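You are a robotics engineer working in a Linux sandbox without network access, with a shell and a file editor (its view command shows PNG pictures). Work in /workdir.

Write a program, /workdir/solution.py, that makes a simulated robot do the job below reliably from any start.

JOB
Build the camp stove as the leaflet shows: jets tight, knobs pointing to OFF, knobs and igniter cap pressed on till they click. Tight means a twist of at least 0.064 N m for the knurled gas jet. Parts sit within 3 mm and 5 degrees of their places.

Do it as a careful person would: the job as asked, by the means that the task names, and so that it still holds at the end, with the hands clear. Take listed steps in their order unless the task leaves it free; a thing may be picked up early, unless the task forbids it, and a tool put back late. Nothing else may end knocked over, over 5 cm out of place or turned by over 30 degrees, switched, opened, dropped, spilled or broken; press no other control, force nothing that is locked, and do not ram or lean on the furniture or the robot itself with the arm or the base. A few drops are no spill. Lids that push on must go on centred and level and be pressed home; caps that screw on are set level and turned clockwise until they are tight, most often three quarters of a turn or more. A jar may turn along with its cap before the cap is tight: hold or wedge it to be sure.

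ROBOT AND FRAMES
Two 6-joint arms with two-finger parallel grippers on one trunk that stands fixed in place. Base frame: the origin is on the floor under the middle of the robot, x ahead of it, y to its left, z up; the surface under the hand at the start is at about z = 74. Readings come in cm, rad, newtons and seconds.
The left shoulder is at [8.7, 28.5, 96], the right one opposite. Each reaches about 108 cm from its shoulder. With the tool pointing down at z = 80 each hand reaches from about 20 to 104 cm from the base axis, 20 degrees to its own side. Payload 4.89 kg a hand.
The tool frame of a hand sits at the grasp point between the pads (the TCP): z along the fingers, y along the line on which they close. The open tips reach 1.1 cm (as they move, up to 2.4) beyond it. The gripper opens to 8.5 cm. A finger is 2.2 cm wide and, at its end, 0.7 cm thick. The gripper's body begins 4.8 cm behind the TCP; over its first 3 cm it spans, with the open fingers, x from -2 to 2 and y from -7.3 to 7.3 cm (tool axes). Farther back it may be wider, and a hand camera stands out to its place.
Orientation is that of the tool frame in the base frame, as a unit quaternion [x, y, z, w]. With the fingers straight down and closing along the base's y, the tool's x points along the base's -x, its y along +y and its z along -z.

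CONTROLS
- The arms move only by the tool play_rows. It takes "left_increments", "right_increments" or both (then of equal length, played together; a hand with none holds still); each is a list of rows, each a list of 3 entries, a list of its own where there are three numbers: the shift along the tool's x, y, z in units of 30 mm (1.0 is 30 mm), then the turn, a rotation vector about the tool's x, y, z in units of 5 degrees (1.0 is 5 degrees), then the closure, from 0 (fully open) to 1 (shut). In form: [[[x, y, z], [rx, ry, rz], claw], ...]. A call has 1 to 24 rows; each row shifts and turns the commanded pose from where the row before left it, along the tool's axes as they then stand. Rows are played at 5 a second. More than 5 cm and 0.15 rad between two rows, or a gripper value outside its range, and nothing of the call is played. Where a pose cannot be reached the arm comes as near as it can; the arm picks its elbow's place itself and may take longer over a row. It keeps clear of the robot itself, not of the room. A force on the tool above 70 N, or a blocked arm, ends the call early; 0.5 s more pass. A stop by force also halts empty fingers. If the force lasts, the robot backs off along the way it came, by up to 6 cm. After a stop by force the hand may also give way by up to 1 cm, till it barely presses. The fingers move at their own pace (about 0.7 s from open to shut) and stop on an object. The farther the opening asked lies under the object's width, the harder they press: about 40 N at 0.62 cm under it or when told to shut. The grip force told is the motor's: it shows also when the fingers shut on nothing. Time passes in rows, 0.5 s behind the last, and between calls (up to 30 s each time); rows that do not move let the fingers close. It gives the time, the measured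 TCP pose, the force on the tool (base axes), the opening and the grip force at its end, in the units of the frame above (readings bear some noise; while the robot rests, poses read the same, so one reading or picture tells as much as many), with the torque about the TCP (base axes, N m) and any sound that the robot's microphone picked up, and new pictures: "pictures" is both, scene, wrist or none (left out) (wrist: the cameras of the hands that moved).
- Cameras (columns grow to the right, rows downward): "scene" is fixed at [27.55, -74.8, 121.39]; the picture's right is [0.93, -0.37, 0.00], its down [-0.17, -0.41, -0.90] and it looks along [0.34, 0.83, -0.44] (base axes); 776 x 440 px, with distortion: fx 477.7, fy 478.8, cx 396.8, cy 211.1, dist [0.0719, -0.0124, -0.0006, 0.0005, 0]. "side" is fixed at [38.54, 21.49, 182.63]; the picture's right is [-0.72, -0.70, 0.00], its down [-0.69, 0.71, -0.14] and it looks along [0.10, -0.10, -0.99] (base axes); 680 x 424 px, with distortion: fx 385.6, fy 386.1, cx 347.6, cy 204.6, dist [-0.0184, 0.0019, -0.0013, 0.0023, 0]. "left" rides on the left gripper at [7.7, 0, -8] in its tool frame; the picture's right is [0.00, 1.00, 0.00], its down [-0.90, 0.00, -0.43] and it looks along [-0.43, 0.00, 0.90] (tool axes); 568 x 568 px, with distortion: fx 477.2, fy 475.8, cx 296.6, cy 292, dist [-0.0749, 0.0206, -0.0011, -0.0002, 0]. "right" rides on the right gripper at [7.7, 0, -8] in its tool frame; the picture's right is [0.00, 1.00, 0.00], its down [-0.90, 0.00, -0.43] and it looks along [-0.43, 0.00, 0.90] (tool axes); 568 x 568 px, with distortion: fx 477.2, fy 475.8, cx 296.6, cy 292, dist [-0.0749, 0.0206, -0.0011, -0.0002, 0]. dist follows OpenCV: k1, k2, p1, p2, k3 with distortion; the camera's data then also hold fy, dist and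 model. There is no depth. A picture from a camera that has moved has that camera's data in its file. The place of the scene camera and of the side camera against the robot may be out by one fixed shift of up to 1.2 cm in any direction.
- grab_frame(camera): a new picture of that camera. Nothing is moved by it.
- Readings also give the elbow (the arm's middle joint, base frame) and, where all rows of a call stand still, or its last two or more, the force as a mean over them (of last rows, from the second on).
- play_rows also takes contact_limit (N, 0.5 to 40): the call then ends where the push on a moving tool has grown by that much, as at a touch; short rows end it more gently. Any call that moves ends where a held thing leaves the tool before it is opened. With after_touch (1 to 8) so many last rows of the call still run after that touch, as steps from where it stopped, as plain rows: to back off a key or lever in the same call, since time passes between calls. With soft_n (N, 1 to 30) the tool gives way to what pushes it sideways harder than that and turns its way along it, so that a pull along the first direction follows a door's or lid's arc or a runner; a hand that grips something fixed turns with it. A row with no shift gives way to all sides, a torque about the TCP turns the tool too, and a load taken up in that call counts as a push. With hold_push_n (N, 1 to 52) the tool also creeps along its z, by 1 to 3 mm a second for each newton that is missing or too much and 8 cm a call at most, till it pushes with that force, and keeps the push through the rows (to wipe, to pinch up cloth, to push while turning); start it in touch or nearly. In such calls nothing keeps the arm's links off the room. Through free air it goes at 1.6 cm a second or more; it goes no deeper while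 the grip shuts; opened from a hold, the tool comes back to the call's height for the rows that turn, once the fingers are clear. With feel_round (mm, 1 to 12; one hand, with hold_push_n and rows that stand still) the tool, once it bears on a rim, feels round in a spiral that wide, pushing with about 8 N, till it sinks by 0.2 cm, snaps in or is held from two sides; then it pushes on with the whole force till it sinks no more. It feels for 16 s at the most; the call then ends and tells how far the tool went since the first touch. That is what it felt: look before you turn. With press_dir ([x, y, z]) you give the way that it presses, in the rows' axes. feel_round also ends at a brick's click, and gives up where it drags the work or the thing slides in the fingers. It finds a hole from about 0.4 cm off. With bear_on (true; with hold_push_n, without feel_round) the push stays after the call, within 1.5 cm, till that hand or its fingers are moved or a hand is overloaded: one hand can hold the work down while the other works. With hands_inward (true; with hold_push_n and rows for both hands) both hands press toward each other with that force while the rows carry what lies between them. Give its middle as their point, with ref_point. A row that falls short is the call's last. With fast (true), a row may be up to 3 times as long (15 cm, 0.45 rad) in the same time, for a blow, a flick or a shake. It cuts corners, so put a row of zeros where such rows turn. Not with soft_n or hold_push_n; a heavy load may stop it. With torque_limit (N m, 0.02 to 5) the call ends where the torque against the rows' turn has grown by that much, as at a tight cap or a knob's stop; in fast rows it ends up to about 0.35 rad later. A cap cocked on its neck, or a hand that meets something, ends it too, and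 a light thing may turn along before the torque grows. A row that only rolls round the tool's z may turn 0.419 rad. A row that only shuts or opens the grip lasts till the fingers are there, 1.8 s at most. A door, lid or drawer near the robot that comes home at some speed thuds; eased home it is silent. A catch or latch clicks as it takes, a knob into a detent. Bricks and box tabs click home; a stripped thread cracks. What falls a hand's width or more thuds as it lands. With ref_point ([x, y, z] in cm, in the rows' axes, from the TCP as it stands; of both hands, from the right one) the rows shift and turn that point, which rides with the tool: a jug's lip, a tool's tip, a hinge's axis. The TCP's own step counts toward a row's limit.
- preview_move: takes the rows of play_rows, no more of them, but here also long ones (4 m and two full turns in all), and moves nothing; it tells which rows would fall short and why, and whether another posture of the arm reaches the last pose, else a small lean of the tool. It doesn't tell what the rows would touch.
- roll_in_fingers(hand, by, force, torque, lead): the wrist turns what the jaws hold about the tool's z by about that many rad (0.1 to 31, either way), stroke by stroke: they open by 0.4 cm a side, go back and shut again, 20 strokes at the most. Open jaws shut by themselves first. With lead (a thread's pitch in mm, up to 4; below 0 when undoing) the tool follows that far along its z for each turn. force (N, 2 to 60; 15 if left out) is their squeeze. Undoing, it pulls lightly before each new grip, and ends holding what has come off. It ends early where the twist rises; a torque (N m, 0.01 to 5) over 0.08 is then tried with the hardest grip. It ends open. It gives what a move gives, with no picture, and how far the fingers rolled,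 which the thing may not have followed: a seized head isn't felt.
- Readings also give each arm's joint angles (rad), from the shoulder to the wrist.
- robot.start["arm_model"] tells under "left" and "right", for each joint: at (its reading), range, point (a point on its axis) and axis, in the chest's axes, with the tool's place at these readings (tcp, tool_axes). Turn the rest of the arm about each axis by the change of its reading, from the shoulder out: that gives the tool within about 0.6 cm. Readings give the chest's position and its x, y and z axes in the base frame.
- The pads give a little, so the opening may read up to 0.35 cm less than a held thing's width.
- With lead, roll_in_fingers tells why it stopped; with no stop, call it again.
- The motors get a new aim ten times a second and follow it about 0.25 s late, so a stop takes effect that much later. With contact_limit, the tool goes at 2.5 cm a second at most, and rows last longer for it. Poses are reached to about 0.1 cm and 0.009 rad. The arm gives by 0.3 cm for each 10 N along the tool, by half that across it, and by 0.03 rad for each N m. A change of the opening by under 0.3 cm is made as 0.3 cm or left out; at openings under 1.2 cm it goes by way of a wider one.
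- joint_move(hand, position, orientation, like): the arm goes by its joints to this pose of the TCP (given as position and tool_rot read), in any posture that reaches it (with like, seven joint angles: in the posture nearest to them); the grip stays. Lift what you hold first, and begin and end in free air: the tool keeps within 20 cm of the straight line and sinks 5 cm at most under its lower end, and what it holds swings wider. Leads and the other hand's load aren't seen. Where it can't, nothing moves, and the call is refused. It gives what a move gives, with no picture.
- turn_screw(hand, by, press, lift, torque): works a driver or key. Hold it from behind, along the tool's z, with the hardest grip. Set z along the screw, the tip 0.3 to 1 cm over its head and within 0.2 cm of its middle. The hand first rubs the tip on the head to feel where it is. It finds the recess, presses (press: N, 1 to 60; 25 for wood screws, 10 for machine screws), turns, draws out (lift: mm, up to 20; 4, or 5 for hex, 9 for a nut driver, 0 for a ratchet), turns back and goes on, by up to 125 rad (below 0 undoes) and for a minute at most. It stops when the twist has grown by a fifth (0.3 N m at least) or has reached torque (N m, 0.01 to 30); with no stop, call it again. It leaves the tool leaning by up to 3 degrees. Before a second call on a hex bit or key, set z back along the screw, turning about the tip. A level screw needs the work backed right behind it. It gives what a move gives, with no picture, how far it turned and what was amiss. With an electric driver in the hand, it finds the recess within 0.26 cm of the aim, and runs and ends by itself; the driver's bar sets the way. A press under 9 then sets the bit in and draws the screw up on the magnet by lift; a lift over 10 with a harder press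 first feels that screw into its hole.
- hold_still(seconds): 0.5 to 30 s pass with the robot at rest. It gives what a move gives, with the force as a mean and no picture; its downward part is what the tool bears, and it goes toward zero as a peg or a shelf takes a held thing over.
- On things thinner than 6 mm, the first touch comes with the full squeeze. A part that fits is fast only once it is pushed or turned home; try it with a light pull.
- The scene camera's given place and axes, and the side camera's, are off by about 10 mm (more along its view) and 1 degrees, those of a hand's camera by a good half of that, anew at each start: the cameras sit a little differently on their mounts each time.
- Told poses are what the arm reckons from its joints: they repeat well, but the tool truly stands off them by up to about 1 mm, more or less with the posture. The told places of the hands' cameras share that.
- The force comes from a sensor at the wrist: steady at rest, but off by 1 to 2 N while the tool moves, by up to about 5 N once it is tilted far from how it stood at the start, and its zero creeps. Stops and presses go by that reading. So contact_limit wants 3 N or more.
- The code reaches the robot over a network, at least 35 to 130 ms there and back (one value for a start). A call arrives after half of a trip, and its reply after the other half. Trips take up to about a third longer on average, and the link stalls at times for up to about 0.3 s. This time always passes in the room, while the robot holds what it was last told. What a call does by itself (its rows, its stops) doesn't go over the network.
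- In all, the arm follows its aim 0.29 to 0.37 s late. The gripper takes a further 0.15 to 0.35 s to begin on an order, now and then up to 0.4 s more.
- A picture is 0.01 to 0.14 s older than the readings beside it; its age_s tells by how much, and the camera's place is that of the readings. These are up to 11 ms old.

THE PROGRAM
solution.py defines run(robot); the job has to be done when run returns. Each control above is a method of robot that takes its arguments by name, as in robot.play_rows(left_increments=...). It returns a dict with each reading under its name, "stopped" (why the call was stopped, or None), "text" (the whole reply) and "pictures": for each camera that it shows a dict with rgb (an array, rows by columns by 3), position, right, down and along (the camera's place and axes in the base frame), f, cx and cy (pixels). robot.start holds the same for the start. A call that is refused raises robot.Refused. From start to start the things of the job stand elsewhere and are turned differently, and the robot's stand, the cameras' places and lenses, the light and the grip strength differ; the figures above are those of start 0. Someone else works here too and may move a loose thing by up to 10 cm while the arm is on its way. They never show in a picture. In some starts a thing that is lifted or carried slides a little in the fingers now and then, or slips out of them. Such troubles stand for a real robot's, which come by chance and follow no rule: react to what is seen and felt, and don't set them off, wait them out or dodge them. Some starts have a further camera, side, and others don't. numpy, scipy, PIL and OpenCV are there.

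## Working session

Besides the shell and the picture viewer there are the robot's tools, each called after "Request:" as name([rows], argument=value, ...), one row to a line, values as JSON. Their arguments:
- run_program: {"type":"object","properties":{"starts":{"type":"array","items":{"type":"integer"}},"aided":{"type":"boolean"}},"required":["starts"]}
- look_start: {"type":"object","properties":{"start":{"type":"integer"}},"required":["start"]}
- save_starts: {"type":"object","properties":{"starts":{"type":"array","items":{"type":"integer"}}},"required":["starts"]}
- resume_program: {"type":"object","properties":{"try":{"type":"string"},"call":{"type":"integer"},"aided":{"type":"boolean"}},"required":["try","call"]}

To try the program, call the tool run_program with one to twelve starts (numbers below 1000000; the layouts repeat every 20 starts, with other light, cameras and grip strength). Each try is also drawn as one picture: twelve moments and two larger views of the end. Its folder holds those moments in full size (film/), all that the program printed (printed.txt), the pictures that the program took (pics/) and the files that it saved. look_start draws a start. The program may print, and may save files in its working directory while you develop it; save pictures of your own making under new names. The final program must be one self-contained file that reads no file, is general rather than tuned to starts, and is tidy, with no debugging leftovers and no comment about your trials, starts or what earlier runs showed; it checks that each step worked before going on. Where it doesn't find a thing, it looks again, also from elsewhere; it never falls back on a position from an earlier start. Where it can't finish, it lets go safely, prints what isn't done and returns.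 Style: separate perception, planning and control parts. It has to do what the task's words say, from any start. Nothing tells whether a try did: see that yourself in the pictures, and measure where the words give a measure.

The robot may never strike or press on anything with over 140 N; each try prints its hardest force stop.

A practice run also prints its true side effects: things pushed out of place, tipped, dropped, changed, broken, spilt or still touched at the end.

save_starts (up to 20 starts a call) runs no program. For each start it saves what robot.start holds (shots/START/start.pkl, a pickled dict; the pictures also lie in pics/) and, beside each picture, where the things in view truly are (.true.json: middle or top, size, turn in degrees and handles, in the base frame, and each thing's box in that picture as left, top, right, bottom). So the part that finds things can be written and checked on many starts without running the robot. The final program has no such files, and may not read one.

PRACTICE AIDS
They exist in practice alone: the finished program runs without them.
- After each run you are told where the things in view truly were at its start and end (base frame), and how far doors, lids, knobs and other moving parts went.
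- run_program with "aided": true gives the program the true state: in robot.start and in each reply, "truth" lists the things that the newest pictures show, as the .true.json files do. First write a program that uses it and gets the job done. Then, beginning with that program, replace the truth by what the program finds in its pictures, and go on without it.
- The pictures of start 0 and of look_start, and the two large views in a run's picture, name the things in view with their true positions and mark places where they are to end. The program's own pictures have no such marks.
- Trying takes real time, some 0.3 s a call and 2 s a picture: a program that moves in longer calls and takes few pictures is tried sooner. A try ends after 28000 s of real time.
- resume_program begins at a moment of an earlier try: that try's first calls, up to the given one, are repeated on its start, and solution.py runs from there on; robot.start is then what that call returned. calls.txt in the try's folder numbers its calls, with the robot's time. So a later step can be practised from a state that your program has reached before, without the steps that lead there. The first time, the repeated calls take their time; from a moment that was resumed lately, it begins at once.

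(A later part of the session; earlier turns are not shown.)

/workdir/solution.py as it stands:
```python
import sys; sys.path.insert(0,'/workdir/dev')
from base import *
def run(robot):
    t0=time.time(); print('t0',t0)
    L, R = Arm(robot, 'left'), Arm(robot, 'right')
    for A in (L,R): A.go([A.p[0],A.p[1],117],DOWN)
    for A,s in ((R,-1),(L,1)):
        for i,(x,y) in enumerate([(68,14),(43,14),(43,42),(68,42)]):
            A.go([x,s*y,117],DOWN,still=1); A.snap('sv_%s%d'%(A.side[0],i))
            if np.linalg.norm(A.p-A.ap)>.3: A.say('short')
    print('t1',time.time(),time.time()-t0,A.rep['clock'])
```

```bash
cd /workdir && cat dev/build.sh && wc -l dev/*.py && cat dev/p1_geometry.py
```

```text
cd /workdir/dev; cat p1_geometry.py p2_perception.py $(ls p3_planning.py p4_control.py 2>/dev/null) > main.py
if [ "$1" = final ]; then cp main.py ../solution.py; elif [ -n "$1" ]; then cat main.py hook.py $([ "$1" = dev ] || echo $1) > ../solution.py; fi
    74 dev/base.py
    52 dev/cal0.py
    30 dev/cam.py
   957 dev/main.py
    40 dev/meas.py
    19 dev/off.py
   248 dev/p1_geometry.py
   422 dev/p2_perception.py
   287 dev/p3_planning.py
    18 dev/show.py
  2147 total
"""Build the camp stove as its leaflet shows.

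The file has four parts: models of the things, perception (hand cameras only),
planning (reach, clearance, grasps, paths) and control (skills and the job).
Lengths are in cm, angles in degrees, forces in N, and poses are 4 x 4 matrices.
"""
import itertools
from dataclasses import dataclass, field

import cv2
import numpy as np
from numpy.linalg import inv, norm
from scipy.ndimage import gaussian_filter1d
from scipy.optimize import least_squares
from scipy.spatial import ConvexHull
from scipy.spatial.transform import Rotation


# ======================================================================== models

X, Y, Z = np.eye(3)


def shift(x=0.0, y=0.0, z=0.0):
    pose = np.eye(4)
    pose[:3, 3] = x, y, z
    return pose


def turn(axis, degrees):
    pose = np.eye(4)
    pose[:3, :3] = Rotation.from_rotvec(np.radians(degrees) * np.asarray(axis, float)).as_matrix()
    return pose


def twist(step):
    """The pose for three shifts and a rotation vector in degrees."""
    return shift(*step[:3]) @ turn(step[3:], 1.0)


def untwist(pose):
    return np.r_[pose[:3, 3], np.degrees(Rotation.from_matrix(pose[:3, :3]).as_rotvec())]


def moved(pose, points):
    return points @ np.swapaxes(pose[..., :3, :3], -1, -2) + pose[..., None, :3, 3]


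def raised(pose, height):
    return shift(z=height) @ pose


def heading(pose):
    return np.degrees(np.arctan2(pose[1, 0], pose[0, 0]))


def lean(pose):
    return np.degrees(np.arccos(np.clip(pose[2, 2], -1, 1)))


def unit(vectors):
    return vectors / (norm(vectors, axis=-1, keepdims=True) + 1e-12)


def ramp(values, low, high):
    return np.clip((values - low) / (high - low), 0, 1)


def circle(radius, x=0.0, y=0.0, z=0.0, count=40):
    angles = np.linspace(0, 2 * np.pi, count, endpoint=False)
    radius = radius * (1 + np.pi ** 2 / (3 * count ** 2))
    return np.column_stack([x + radius * np.cos(angles), y + radius * np.sin(angles), np.full(count, z)])


class Convex:
    """A convex solid, kept both as corners and as bounding planes."""

    def __init__(self, corners):
        self.corners = np.array(corners, float)
        planes = np.unique(ConvexHull(self.corners).equations.round(5), axis=0)
        self.normals, self.offsets = planes[:, :3], planes[:, 3]

    def distance(self, points):
        return (points @ self.normals.T + self.offsets).max(-1)

    def entry(self, eye, points, pad):
        """Where the rays from eye enter the padded solid: 1 at the points, inf if they miss it."""
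        slope = (points - eye) @ self.normals.T + 1e-12
        crossing = (pad - self.normals @ eye - self.offsets) / slope
        enter = np.where(slope < 0, crossing, -np.inf).max(1)
        leave = np.where(slope > 0, crossing, np.inf).min(1)
        return np.where((enter < leave) & (leave > 0), enter, np.inf)


def box(xs, ys, zs, pose=np.eye(4)):
    return Convex(moved(pose, np.array(list(itertools.product(xs, ys, zs)), float)))


def block(x, y, length, width, height):
    return box((x - length / 2, x + length / 2), (y - width / 2, y + width / 2), (0, height))


def lathe(*profile):
    return Convex(np.vstack([circle(radius, z=z) for radius, z in profile]))


def disc(radius, bottom, top, bevel=0.09):
    return lathe((radius - bevel, bottom), (radius, bottom + bevel), (radius, top - bevel), (radius - bevel, top))


def sheet(thickness, *half_outline):
    return Convex([(side * x, face * thickness / 2, z)
                   for x, z in half_outline for side in (-1, 1) for face in (-1, 1)])


@dataclass
class Mark:
    """A closed line on a level face. sign is +1 if it is brighter outside, -1 if darker, else 0."""
    line: np.ndarray
    facing: int = 1
    sign: int = 0


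@dataclass(eq=False)
class Kind:
    """What a thing looks like, with its origin in the middle of its foot and z up."""
    name: str
    solids: list
    colour: str = ''
    marks: list = field(default_factory=list)
    width: float = 0.0      # between the pads when it is held
    tip_height: float = 0.0  # of the fingertips over its foot when it is held
    entry: float = 0.0      # height over its place at which it can first catch
    rest: float = 0.0       # height over its place when it is merely set on
    flat: bool = False

    def __post_init__(self):
        self.corners = np.vstack([solid.corners for solid in self.solids])
        self.low, self.high = self.corners.min(0), self.corners.max(0)
        self.middle = (self.low + self.high) / 2
        self.radius = norm(self.corners - self.middle, axis=1).max()


@dataclass(eq=False)
class Thing:
    kind: Kind
    pose: np.ndarray

    @property
    def middle(self):
        return moved(self.pose, self.kind.middle[None])[0]

    def distance(self, points):
        local = moved(inv(self.pose), points)
        return np.min([solid.distance(local) for solid in self.kind.solids], axis=0)

    def hides(self, eye, points, pad):
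        """Which of the points it hides from the eye."""
        rays, to_middle = unit(points - eye), self.middle - eye
        near = norm(np.cross(rays, to_middle), axis=1) < self.kind.radius + pad
        hidden = np.zeros(len(points), bool)
        if near.any():
            back = inv(self.pose)
            eye, points = moved(back, eye[None])[0], moved(back, points[near])
            limit = 1 - (0.1 + 3 * pad) / norm(points - eye, axis=1)
            hidden[near] = np.any([solid.entry(eye, points, pad) < limit for solid in self.kind.solids], axis=0)
        return hidden


def pot_bar(name, length, colour, entry):
    end = length / 2
    legs = [box(xs, (-0.2, 0.2), (0, 4.9)) for xs in ((-end, 1 - end), (end - 1, end))]
    beam = sheet(0.4, (end, 4.9), (end, 6.1), (end - 0.3, 6.4))
    return Kind(name, [beam] + legs, colour, width=0.4, tip_height=4.8, entry=entry, flat=True)


JET = Kind('gas jet', [lathe((0.63, 0), (0.69, 0.08), (0.69, 1.04), (0.37, 1.38))], 'brass',
           width=1.4, tip_height=0.3, entry=0.65, rest=0.4)
CUP = Kind('burner cup', [disc(2.2, 0, 2.4)], 'steel',
           [Mark(circle(2.17, z=2.35)), Mark(circle(1.65, z=2.4)),
            Mark(circle(2.17, z=0.05), facing=-1), Mark(circle(0.85), facing=-1)],
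           width=4.4, tip_height=1.2, entry=1.4)
RING = Kind('flame ring', [disc(2.6, 0.6, 1.5), disc(1.5, 0, 0.7)], 'brass',
            [Mark(circle(2.58, z=1.43)), Mark(circle(1.13, z=1.5)),
             Mark(circle(2.58, z=0.67), facing=-1), Mark(circle(1.1), facing=-1)],
            width=5.2, tip_height=0.5, entry=0.6)
COVER = Kind('burner cover', [disc(2.3, 0.6, 1.5), disc(1.0, 0, 0.7)], 'dark', width=4.6, tip_height=0.75, entry=0.6)
LONG_BAR = pot_bar('long pot bar', 12.6, 'dark', entry=1.0)
SHORT_BAR = pot_bar('short pot bar', 10.0, 'steel', entry=1.5)
CAP = Kind('igniter cap', [lathe((0.83, 0), (0.89, 0.08), (0.89, 1.3), (0.7, 1.5))], 'red',
           [Mark(circle(0.35), facing=-1, sign=1)], width=1.8, tip_height=0.4, entry=1.05, rest=0.1)
KNOB = Kind('knob', [lathe((1.48, 0), (1.58, 0.1), (1.58, 1.62), (1.42, 1.78))], 'dark',
            width=3.2, tip_height=0.5, entry=1.05, rest=0.1)
SHIELD = Kind('wind shield', [sheet(0.3, (7, 0), (7, 8.6), (6.1, 9.5))], 'green',
              width=0.3, tip_height=7.1, entry=1.4, flat=True)
ARROW = Kind('arrow', [Convex([(x, y, z) for x, y in ((1.45, 0), (-0.2, 0.47), (-0.2, -0.47)) for z in (1.79, 1.8)])], 'white')

# The stove's origin is in the middle of its deck, x to its right, y to its back.
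TABLE_HEIGHT, DECK_HEIGHT = 74.0, 4.8
BURNERS = [shift(x, 1.2) for x in (-8, 8)]
CONTROLS = [(-8, -7.4), (0, -7.4), (8, -7.4)]
CASE = Kind('stove case', [box((-18, 18), (-10, 10), (-DECK_HEIGHT, 0))], 'pale')
FITTINGS = Kind(
    'stove fittings',
    [block(x + side * 5.8, 1.2, 1.65, 1.05, 1.0) for x in (-8, 8) for side in (-1, 1)]
    + [block(x, 1.2 + side * 4.5, 1.05, 1.65, 1.0) for x in (-8, 8) for side in (-1, 1)]
    + [block(side * 7.8, 9.1, 14.7, 1.0, 1.4) for side in (-1, 1)]
    + [block(side * 17.1, 0.8, 1.0, 14.7, 1.4) for side in (-1, 1)], 'black',
    [Mark(circle(radius, x, 1.2, count=72), sign=sign) for x in (-8, 8) for radius, sign in ((2.4, -1), (3.99, 1))])
PINS = Kind('stove pins', [block(x, y, 0.6, 0.6, 1.05) for x, y in CONTROLS]
            + [block(x, 1.2, 0.6, 0.6, 0.65) for x in (-8, 8)] + [box((18, 19.8), (3, 7), (-3.6, -1.4))])
BAR_RACK = Kind('bar rack', [block(0, 0, 16, 14.4, 2.0)])
SHIELD_RACK = Kind('shield rack', [block(0, 0, 16, 14.4, 2.0)])
SLOTS = [shift(0, y, 0.5) for y in (-5.4, -1.8, 1.8, 5.4)]
LEAFLET = Kind('leaflet', [box((0, 0.4), (-21, 21), (0, 30), turn(Y, 30)), box((1.5, 19), (-21, 21), (0, 0.2))], 'pale')
TABLE = Kind('table', [box((20, 150), (-100, 100), (-4, 0))])

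# The leaflet's steps in order: each kind of part and its places on the stove.
STEPS = [
    (JET, BURNERS),
    (CUP, BURNERS),
    (RING, [raised(burner, 1.8) for burner in BURNERS]),
    (COVER, [raised(burner, 2.7) for burner in BURNERS]),
    (LONG_BAR, BURNERS),
    (SHORT_BAR, [burner @ turn(Z, 90) for burner in BURNERS]),
    (CAP, [shift(*CONTROLS[1])]),
    (KNOB, [shift(*CONTROLS[i]) @ turn(Z, 180) for i in (0, 2)]),
    (SHIELD, [shift(7.8, 9.1), shift(-7.8, 9.1), shift(-17.1, 0.8) @ turn(Z, 90), shift(17.1, 0.8) @ turn(Z, 90)]),
]

FULL_OPENING = 8.5
TOOL_DOWN = turn(Y, 180)
CAMERA_ON_TOOL = shift(7.7, 0, -8) @ turn(Y, -25.5) @ turn(Z, 90)


def tip_reach(opening):
    """How far the fingertips stand out beyond the grasp point; they swing on parallel links."""
    return 1.1 + 0.95 * (np.sqrt(5.715 ** 2 - (opening / 2 - 0.51) ** 2) - 4.32)


def fingers(opening):
    """The two fingers as a camera sees them, in the tool's frame."""
    tip, inner = tip_reach(opening), opening / 2
    solids = []
    for side in (-1, 1):
        solids.append(box((-1.1, 1.1), (side * inner, side * (inner + 1.4)), (tip - 3.8, tip)))
        solids.append(box((-2, 2), (side * (inner - 0.3), side * (inner + 3.2)), (-8, tip - 3.8)))
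    return Kind('fingers', solids)
```

```bash
cd /workdir && cat dev/p2_perception.py
```

```text
# ==================================================================== perception

class Camera:
    """What has been learnt about one hand camera: its seat on the mount and its white balance."""

    def __init__(self):
        self.correction = np.eye(4)
        self.white = np.ones(3, np.float32)
        self.slack = 0.7

    def balance(self, views):
        pixels = np.log(np.vstack([view.raw[::4, ::4].reshape(-1, 3) for view in views]) + 4.0)
        tints = (pixels - pixels[:, 1:2])[pixels[:, 1] > np.log(60)]
        grey = np.zeros(3)
        for spread in (0.2, 0.12, 0.08, 0.06):
            near = tints[norm(tints - grey, axis=1) < spread]
            if len(near) > 200:
                grey = np.median(near, axis=0)
        self.white = np.exp(-grey).astype(np.float32)


class View:
    """One picture with the place it was taken from."""

    def __init__(self, picture, camera, tool, opening):
        self.raw, self.camera, self.tool = picture['rgb'], camera, tool
        self.matrix = np.array([[picture['f'], 0, picture['cx']], [0, picture['fy'], picture['cy']], [0, 0, 1.0]])
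        self.distortion = np.array(picture['dist'], float)
        axes = np.column_stack([picture['right'], picture['down'], picture['along']])
        self.told = shift(*picture['position'])
        self.told[:3, :3] = Rotation.from_matrix(axes).as_matrix()
        self.fingers = Thing(fingers(opening), tool)
        self.size = np.array(self.raw.shape[1::-1])
        self.images = {}

    @property
    def pose(self):
        return self.told @ self.camera.correction

    @property
    def eye(self):
        return self.pose[:3, 3]

    def project(self, points):
        local = moved(inv(self.pose), points)
        depth = np.maximum(local[..., 2], 0.5)
        x, y = np.clip(local[..., 0] / depth, -1.5, 1.5), np.clip(local[..., 1] / depth, -1.5, 1.5)
        k1, k2, p1, p2, k3 = self.distortion
        rr = x * x + y * y
        gain = 1 + rr * (k1 + rr * (k2 + rr * k3))
        bent = np.stack([x * gain + 2 * p1 * x * y + p2 * (rr + 2 * x * x),
                         y * gain + p1 * (rr + 2 * y * y) + 2 * p2 * x * y], -1)
        return bent * self.matrix.diagonal()[:2] + self.matrix[:2, 2]

    def on_level(self, pixels, height):
        flat = cv2.undistortPoints(np.asarray(pixels, float).reshape(-1, 1, 2), self.matrix, self.distortion)
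        rays = np.column_stack([flat.reshape(-1, 2), np.ones(len(flat))]) @ self.pose[:3, :3].T
        return self.eye + rays * (height - self.eye[2]) / np.minimum(rays[:, 2:], -1e-3)

    def sees(self, points, others=(), pad=0.1):
        pixels = self.project(points)
        seen = ((pixels > 3) & (pixels < self.size - 4)).all(1)
        for thing, margin in [(self.fingers, self.camera.slack)] + [(other, pad) for other in others]:
            if seen.any():
                seen[seen] = ~thing.hides(self.eye, points[seen], margin)
        return seen

    def image(self, name):
        """The balanced picture ('rgb'), or a map of how well each pixel has a colour."""
        if name not in self.images:
            if name == 'rgb':
                self.images[name] = cv2.GaussianBlur(self.raw * self.camera.white, (0, 0), 0.8)
            else:
                self.images[name] = colour_map(self.image('rgb'), name).astype(np.float32)
        return self.images[name]

    def sample(self, name, pixels):
        grid = pixels.astype(np.float32)
        return cv2.remap(self.image(name), grid[..., 0], grid[..., 1], cv2.INTER_LINEAR,
                         borderMode=cv2.BORDER_REPLICATE)


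def colour_map(rgb, name):
    red, green, blue = np.log(rgb + 5).transpose(2, 0, 1)
    warm, yellow, level = red - green, green - blue, rgb[..., 1]
    if name == 'brass':
        return ramp(yellow - 2 * warm, 0.15, 0.4) * ramp(yellow, 0.4, 0.6) * ramp(warm, -0.04, 0.05)
    if name == 'green':
        return ramp(0.3 * yellow - warm, 0.03, 0.14) * ramp(yellow, 0.9, 0.75) * ramp(yellow, 0.03, 0.12)
    if name == 'red':
        return ramp(warm - yellow, 0.15, 0.4)
    if name == 'print':
        detail = np.abs(np.log((level + 5) / (cv2.GaussianBlur(level, (0, 0), 3) + 5)))
        paper = colour_map(rgb, 'pale')
        return paper * ramp(cv2.GaussianBlur(detail * cv2.erode(colour_map(rgb, 'steel'), np.ones((9, 9))), (0, 0), 10), 0.005, 0.02)
    darkest, brightest = {'black': (0, 95), 'dark': (0, 140), 'steel': (50, 999), 'pale': (75, 999), 'white': (140, 999)}[name]
    grey = ramp(np.hypot(warm, yellow) - 0.25 * ramp(level, 90, 40), 0.25, 0.13)
    return grey * ramp(level, darkest - 15, darkest + 15) * ramp(level, brightest + 20, brightest - 20)


# ---- fitting a model's edges to pictures

@dataclass
class Edges:
    """Points along the edges that a thing should show in one view."""
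    view: View
    points: np.ndarray
    pixels: np.ndarray
    normals: np.ndarray
    signs: np.ndarray       # as in Mark, and OUTLINE on the thing's outline
    share: float            # of all its edges that are in sight


OUTLINE = 2


def along_loop(view, corners, spacing):
    """Evenly spaced points on a closed line, and the outward normals of its image."""
    pixels = view.project(corners)
    sides = np.roll(pixels, -1, 0) - pixels
    lengths = norm(sides, axis=1) + 1e-9
    ends = np.cumsum(lengths)
    at = np.arange(spacing / 2, ends[-1], spacing)
    side = np.searchsorted(ends, at)
    back = ((ends[side] - at) / lengths[side])[:, None]
    points = corners[side] * back + np.roll(corners, -1, 0)[side] * (1 - back)
    winding = np.sign((pixels[:, 0] * sides[:, 1] - pixels[:, 1] * sides[:, 0]).sum())
    return points, winding * unit(sides[side])[:, ::-1] * (1, -1)


def expected_edges(thing, view, others):
    kind = thing.kind
    eye = moved(inv(thing.pose), view.eye[None])[0]
    spacing = np.clip(50 * kind.radius / norm(eye - kind.middle), 2, 6)
    found = []
    for solid in kind.solids:
        corners = moved(thing.pose, solid.corners)
        hull = cv2.convexHull(view.project(corners).astype(np.float32), returnPoints=False).ravel()
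        points, normals = along_loop(view, corners[hull], spacing)
        local, free = moved(inv(thing.pose), points), np.ones(len(points), bool)
        for other in kind.solids:
            if other is not solid and len(points):
                free &= np.isinf(other.entry(eye, local, 0.02))
        found.append((points[free], normals[free], np.full(free.sum(), OUTLINE)))
    for mark in kind.marks:
        if mark.facing * unit(eye - mark.line.mean(0))[2] > 0.3:
            points, normals = along_loop(view, moved(thing.pose, mark.line), spacing)
            free = ~thing.hides(view.eye, points, 0.0)
            found.append((points[free], normals[free], np.full(free.sum(), mark.sign)))
    points, normals, signs = (np.concatenate(column) for column in zip(*found))
    seen = view.sees(points, others)
    return Edges(view, points[seen], view.project(points[seen]), normals[seen], signs[seen],
                 seen.sum() / max(len(seen), 1))


STEP = 0.5


def edge_response(edges, colour, span):
    """How much each place across each edge looks like that edge; STEP pixels apart, span each way."""
    across = np.arange(-span - 3, span + 3.1, STEP)
    grid = edges.pixels[:, None] + edges.normals[:, None] * across[:, None]
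    rgb = edges.view.sample('rgb', grid)
    slope = gaussian_filter1d(rgb, 1.2, axis=1, order=1) / STEP / (gaussian_filter1d(rgb.mean(2), 3, axis=1) + 30)[..., None]
    signs = edges.signs[:, None]
    strength = np.where(np.abs(signs) == 1, np.maximum(signs * slope.mean(2), 0), norm(slope, axis=2) / 3 ** 0.5)
    mask = edges.view.sample(colour, grid)
    inside, outside = np.roll(mask, 5, 1), np.roll(mask, -5, 1)
    weight = np.where(signs == OUTLINE, 0.15 + 0.35 * inside + 0.5 * np.maximum(inside - outside, 0), 1.0)
    return (weight * strength / (strength + 0.04))[:, 6:-6], strength[:, 6:-6]


def nearest_edges(edges, colour, window):
    """For each edge point: the offset in pixels of the likeliest edge close by, and how clear it is."""
    span = int(2 * window) + 2
    response, strength = edge_response(edges, colour, span)
    across = np.arange(-span, span + 0.1, STEP)[1:-1]
    before, here, after = strength[:, :-2], strength[:, 1:-1], strength[:, 2:]
    merit = response[:, 1:-1] * ((here >= before) & (here > after))
    best = np.arange(len(merit)), (merit * np.exp(-0.5 * (across / window) ** 2)).argmax(1)
    fine = 0.5 * (before[best] - after[best]) / np.minimum(before[best] - 2 * here[best] + after[best], -1e-9)
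    return across[best[1]] + STEP * np.clip(fine, -1, 1), merit[best]


def edge_motion(edges, about, scope):
    """How many pixels each edge moves outward when each freedom is used in full."""
    columns = []
    for step in np.diag(scope)[scope > 0]:
        nudged = moved(about @ twist(0.01 * step) @ inv(about), edges.points)
        columns.append(((edges.view.project(nudged) - edges.pixels) * edges.normals).sum(1) / 0.01)
    return np.column_stack(columns)


def vote(sights, colour, motion):
    """The step within the scope that brings most edge points onto edges in the pictures."""
    span = int(np.clip(np.abs(motion).sum(1).max(), 4, 70))
    response = np.vstack([edge_response(edges, colour, span)[0] for edges in sights])
    chosen = np.linspace(0, len(motion) - 1, min(len(motion), 350)).astype(int)
    response, motion = response[chosen], motion[chosen].astype(np.float32)
    freedoms, random = motion.shape[1], np.random.default_rng(0)
    best, size, count = np.zeros(freedoms), 1.0, min(1200, 40 ** freedoms)
    rows = np.arange(len(motion))[:, None]
    while True:
        grain = size * np.median(norm(motion, axis=1)) / count ** (1 / freedoms)
        steps = np.vstack([best, np.clip(best + random.uniform(-size, size, (count, freedoms)), -1, 1)])
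        smooth = gaussian_filter1d(response, max(0.7 * grain, 0.4) / STEP, axis=1)
        columns = np.clip((motion @ steps.T.astype(np.float32) + span) / STEP + 0.5, 0, response.shape[1] - 1)
        votes = smooth[rows, columns.astype(int)].mean(0) * (1 - 0.1 * (steps ** 2).mean(1))
        best, size = steps[votes.argmax()], size * 0.4
        if grain < 0.7:
            return best


def fit(thing, views, scope, others=(), about=None, search=True):
    """Move a model until its edges lie on those in the pictures.

    scope bounds three shifts and three turns in the frame `about` (the thing's own if None).
    Returns the pose and the support for it, from 0 to 1.
    """
    scope, trial = np.array(scope, float), Thing(thing.kind, thing.pose)
    about = thing.pose if about is None else about
    colour, total = thing.kind.colour, np.zeros(np.count_nonzero(scope))
    others = [other for other in others if other is not thing]
    for window in ([None] if search else []) + [2.5, 1.5, 1.0]:
        sights = edges_in_sight(trial, views, others)
        if not sights:
            return thing.pose, 0.0
        motion = np.vstack([edge_motion(edges, about, scope) for edges in sights])
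        if window is None:
            step = vote(sights, colour, motion)
        else:
            offsets, merits = np.hstack([nearest_edges(edges, colour, window) for edges in sights])
            step = np.zeros(len(total))
            for _ in range(4):
                weights = merits ** 2 / (1 + ((offsets - motion @ step) / (0.6 * window)) ** 2) ** 2
                normal = motion.T @ (motion * weights[:, None]) + 3 * np.eye(len(step))
                step = np.linalg.solve(normal, motion.T @ (weights * offsets) - 3 * total)
        total = np.clip(total + step, -1.5, 1.5)
        full = np.zeros(6)
        full[scope > 0] = total
        trial.pose = about @ twist(full * scope) @ inv(about) @ thing.pose
    return trial.pose, support(trial, views, others)


def edges_in_sight(thing, views, others):
    near = [view for view in views if np.abs(view.project(thing.middle[None]) - view.size / 2).max()
            < view.size[0] * (0.5 + thing.kind.radius / norm(thing.middle - view.eye))]
    sights = [expected_edges(thing, view, others) for view in near]
    return [edges for edges in sights if len(edges.points) >= 12]


def support(thing, views, others):
    """The mean clearness of the edges found where the thing's edges should be."""
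    merits, share = [], 0.0
    for edges in edges_in_sight(thing, views, others):
        offsets, merit = nearest_edges(edges, thing.kind.colour, 1.2)
        merits.append(merit * np.exp(-0.5 * (offsets / 1.3) ** 2))
        share = max(share, edges.share)
    if not merits:
        return 0.0
    merits = np.concatenate(merits)
    return float(merits.mean() * min(1.0, max(share / 0.7, len(merits) / 120)))


def calibrate(camera, views, stove):
    """Find the camera's true seat, with the stove's pose, from views of the bare stove."""
    sightings = []
    for view in views:
        pose, merit = fit(Thing(FITTINGS, stove), [view], (1.5, 1.5, 0.8, 0, 0, 2))
        pose, merit = fit(Thing(FITTINGS, pose), [view], (0.3, 0.3, 0.5, 2, 2, 1), search=False)
        if merit > 0.3:
            sightings.append((view, pose))
    if len(sightings) < 2:
        return None
    for _ in range(3):
        data = []
        for view, pose in sightings:
            edges = expected_edges(Thing(FITTINGS, pose), view, ())
            offsets, merits = nearest_edges(edges, 'black', 1.2)
            weights = merits * np.where(edges.signs == OUTLINE, 0.4, 1.0)
            data.append((view, moved(inv(pose), edges.points), edges.pixels + edges.normals * offsets[:, None],
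                         edges.normals * weights[:, None]))

        def stove_at(values):
            return stove @ shift(*values[6:9]) @ turn(Z, values[9])

        def errors(values):
            camera.correction = twist(values[:6])
            return np.concatenate([((view.project(moved(stove_at(values), points)) - pixels) * normals).sum(1)
                                   for view, points, pixels, normals in data] + [0.5 * values[:6]])

        values = least_squares(errors, np.r_[untwist(camera.correction), np.zeros(4)], loss='soft_l1', f_scale=0.3).x
        camera.correction, stove = twist(values[:6]), stove_at(values)
        sightings = [(view, stove) for view, _ in sightings]
    camera.slack = 0.15
    return stove


# ---- finding things anywhere on the table

class Floor:
    """A grid over the table, for laying many views on top of each other."""

    def __init__(self, cell, xs=(25, 130), ys=(-75, 75)):
        self.cell = cell
        self.grid = np.stack(np.meshgrid(np.arange(*xs, cell), np.arange(*ys, cell), indexing='ij'), -1)

    def points(self, height):
        return np.dstack([self.grid, np.full(self.grid.shape[:2], height)])

    def colours(self, views, colour, height, others):
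        """The share of the views in which each cell at that height has the colour."""
        points = self.points(height)
        total, count = np.zeros((2,) + points.shape[:2], np.float32)
        for view in views:
            seen = view.sees(points.reshape(-1, 3), others).reshape(total.shape)
            total += seen * view.sample(colour, view.project(points))
            count += seen
        return (total + 0.02) / (count + 0.1)

    def match(self, views, things, base, heights, band, headings, others=(), count=3, colour=None):
        """The likeliest poses, at height base, of a group of things given in the group's own frame."""
        size = int((max(norm(moved(t.pose, t.kind.corners)[:, :2], axis=1).max() for t in things) + band) / self.cell)
        near = Floor(self.cell, *[(-size * self.cell, (size + 0.5) * self.cell)] * 2)
        layers = []
        for kind, height in itertools.product({thing.kind: 0 for thing in things}, heights):
            gap = np.min([thing.distance(near.points(height)) for thing in things if thing.kind is kind], axis=0)
            inside, around = gap < self.cell / 2, (gap >= self.cell) & (gap < band)
            layers.append((self.colours(views, colour or kind.colour, base + height, others),
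                           (inside / inside.sum() - around / around.sum()).astype(np.float32)))
        best, best_heading = np.full((2,) + self.grid.shape[:2], -1.0)
        for angle in headings:
            rotation = cv2.getRotationMatrix2D((size, size), float(angle), 1)
            score = sum(cv2.filter2D(layer, -1, cv2.warpAffine(kernel, rotation, kernel.shape)) for layer, kernel in layers)
            best_heading[score > best], best = angle, np.maximum(best, score)
        poses = []
        for _ in range(count):
            peak = np.unravel_index(best.argmax(), best.shape)
            poses.append(shift(*self.grid[peak], base) @ turn(Z, best_heading[peak]))
            best[norm(self.grid - self.grid[peak], axis=2) < 2.0] = -1
        return poses


def best_fit(kind, poses, views, scope, others=()):
    return max((fit(Thing(kind, pose), views, scope, others) for pose in poses), key=lambda result: result[1])


def find_stove(views, table, others=()):
    guesses = Floor(0.5).match(views, [Thing(CASE, np.eye(4))], table + DECK_HEIGHT, [-0.01], 2.5, range(0, 180, 3))
    return best_fit(FITTINGS, [pose @ turn(Z, angle) for pose in guesses for angle in (0, 180)],
                    views, (2, 2, 0, 0, 0, 4), others)


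def find_leaflet(views, table, others):
    guesses = Floor(1.0).match(views, [Thing(LEAFLET, np.eye(4))], table, [0.1, 4, 8], 4, range(-35, 36, 5),
                               others, 5, 'print')
    guesses = [fit(Thing(LEAFLET, pose), views, (4, 4, 0, 0, 0, 8), others)[0] for pose in guesses]
    return best_fit(LEAFLET, guesses, views, (2, 2, 0, 0, 0, 4), others)


def find_rack(views, table, layout, others):
    """A rack's pose, the poses of the plates in it and their support; layout has the plates in the rack's frame."""
    top = layout[0].pose[2, 3] + layout[0].kind.high[2]
    racks = []
    for rack in Floor(0.3).match(views, layout, table, [top - 0.2, top - 1.2], 1.7, range(0, 360, 4), others):
        fits = [fit(Thing(plate.kind, rack @ plate.pose), views, (1.2, 0.6, 0, 5, 0, 3), others) for plate in layout]
        racks.append((rack, [pose for pose, _ in fits], np.mean([merit for _, merit in fits])))
    return max(racks, key=lambda result: result[2])


def covered(view, things, pad):
    """The mask of the pixels that these things and the fingers cover."""
    mask = np.zeros(view.raw.shape[:2], np.uint8)
    for thing in list(things) + [view.fingers]:
        margin = pad + view.camera.slack * (thing is view.fingers)
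        for solid in thing.kind.solids:
            corners = solid.corners + margin * np.sign(solid.corners - solid.corners.mean(0))
            hull = cv2.convexHull(view.project(moved(thing.pose, corners)).round().astype(np.int32))
            cv2.fillConvexPoly(mask, hull, 1)
    return mask > 0


def blobs(views, kind, level, others):
    """Places on a level where some view shows a patch of the kind's colour and about its size."""
    places = []
    for view in views:
        mask = (view.image(kind.colour) > 0.5) & ~covered(view, others, 0.25)
        mask = cv2.morphologyEx(mask.astype(np.uint8), cv2.MORPH_OPEN, np.ones((3, 3), np.uint8))
        _, _, stats, centres = cv2.connectedComponentsWithStats(mask)
        if len(centres) > 1:
            for point, area in zip(view.on_level(centres[1:], level + kind.middle[2]), stats[1:, 4]):
                full = np.pi * (kind.high[0] * view.matrix[0, 0] / norm(point - view.eye)) ** 2
                if 0.25 < area / full < 2.6 and 25 < point[0] < 125 and abs(point[1]) < 75:
                    places.append((abs(np.log(area / full)), point))
    distinct = []
    for _, point in sorted(places, key=lambda place: place[0]):
        if all(norm(point - other) > 1.2 for other in distinct):
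            distinct.append(point)
    return distinct


def find_standing(views, kinds, level, others):
    """Round parts that stand upright on a level, each with its support, best first."""
    fits = []
    for kind in kinds:
        for point in blobs(views, kind, level, others):
            pose, merit = fit(Thing(kind, shift(*point[:2], level)), views, (1.2, 1.2, 0, 0, 0, 0), others)
            fits.append((Thing(kind, pose), merit))
    found = []
    for thing, merit in sorted(fits, key=lambda result: -result[1]):
        if all(norm(thing.middle - other.middle) > 0.9 * (thing.kind.high[0] + other.kind.high[0]) for other, _ in found):
            found.append((thing, merit))
    return found


def read_arrow(pose, views, others=()):
    """A knob's pose turned so that its x is along the arrow, and the support for the arrow."""
    guesses = [pose @ turn(Z, angle) for angle in range(0, 360, 30)]
    arrow, merit = best_fit(ARROW, guesses, views, (0.15, 0.15, 0, 0, 0, 22), others)
    return pose @ turn(Z, heading(inv(pose) @ arrow)), merit
```

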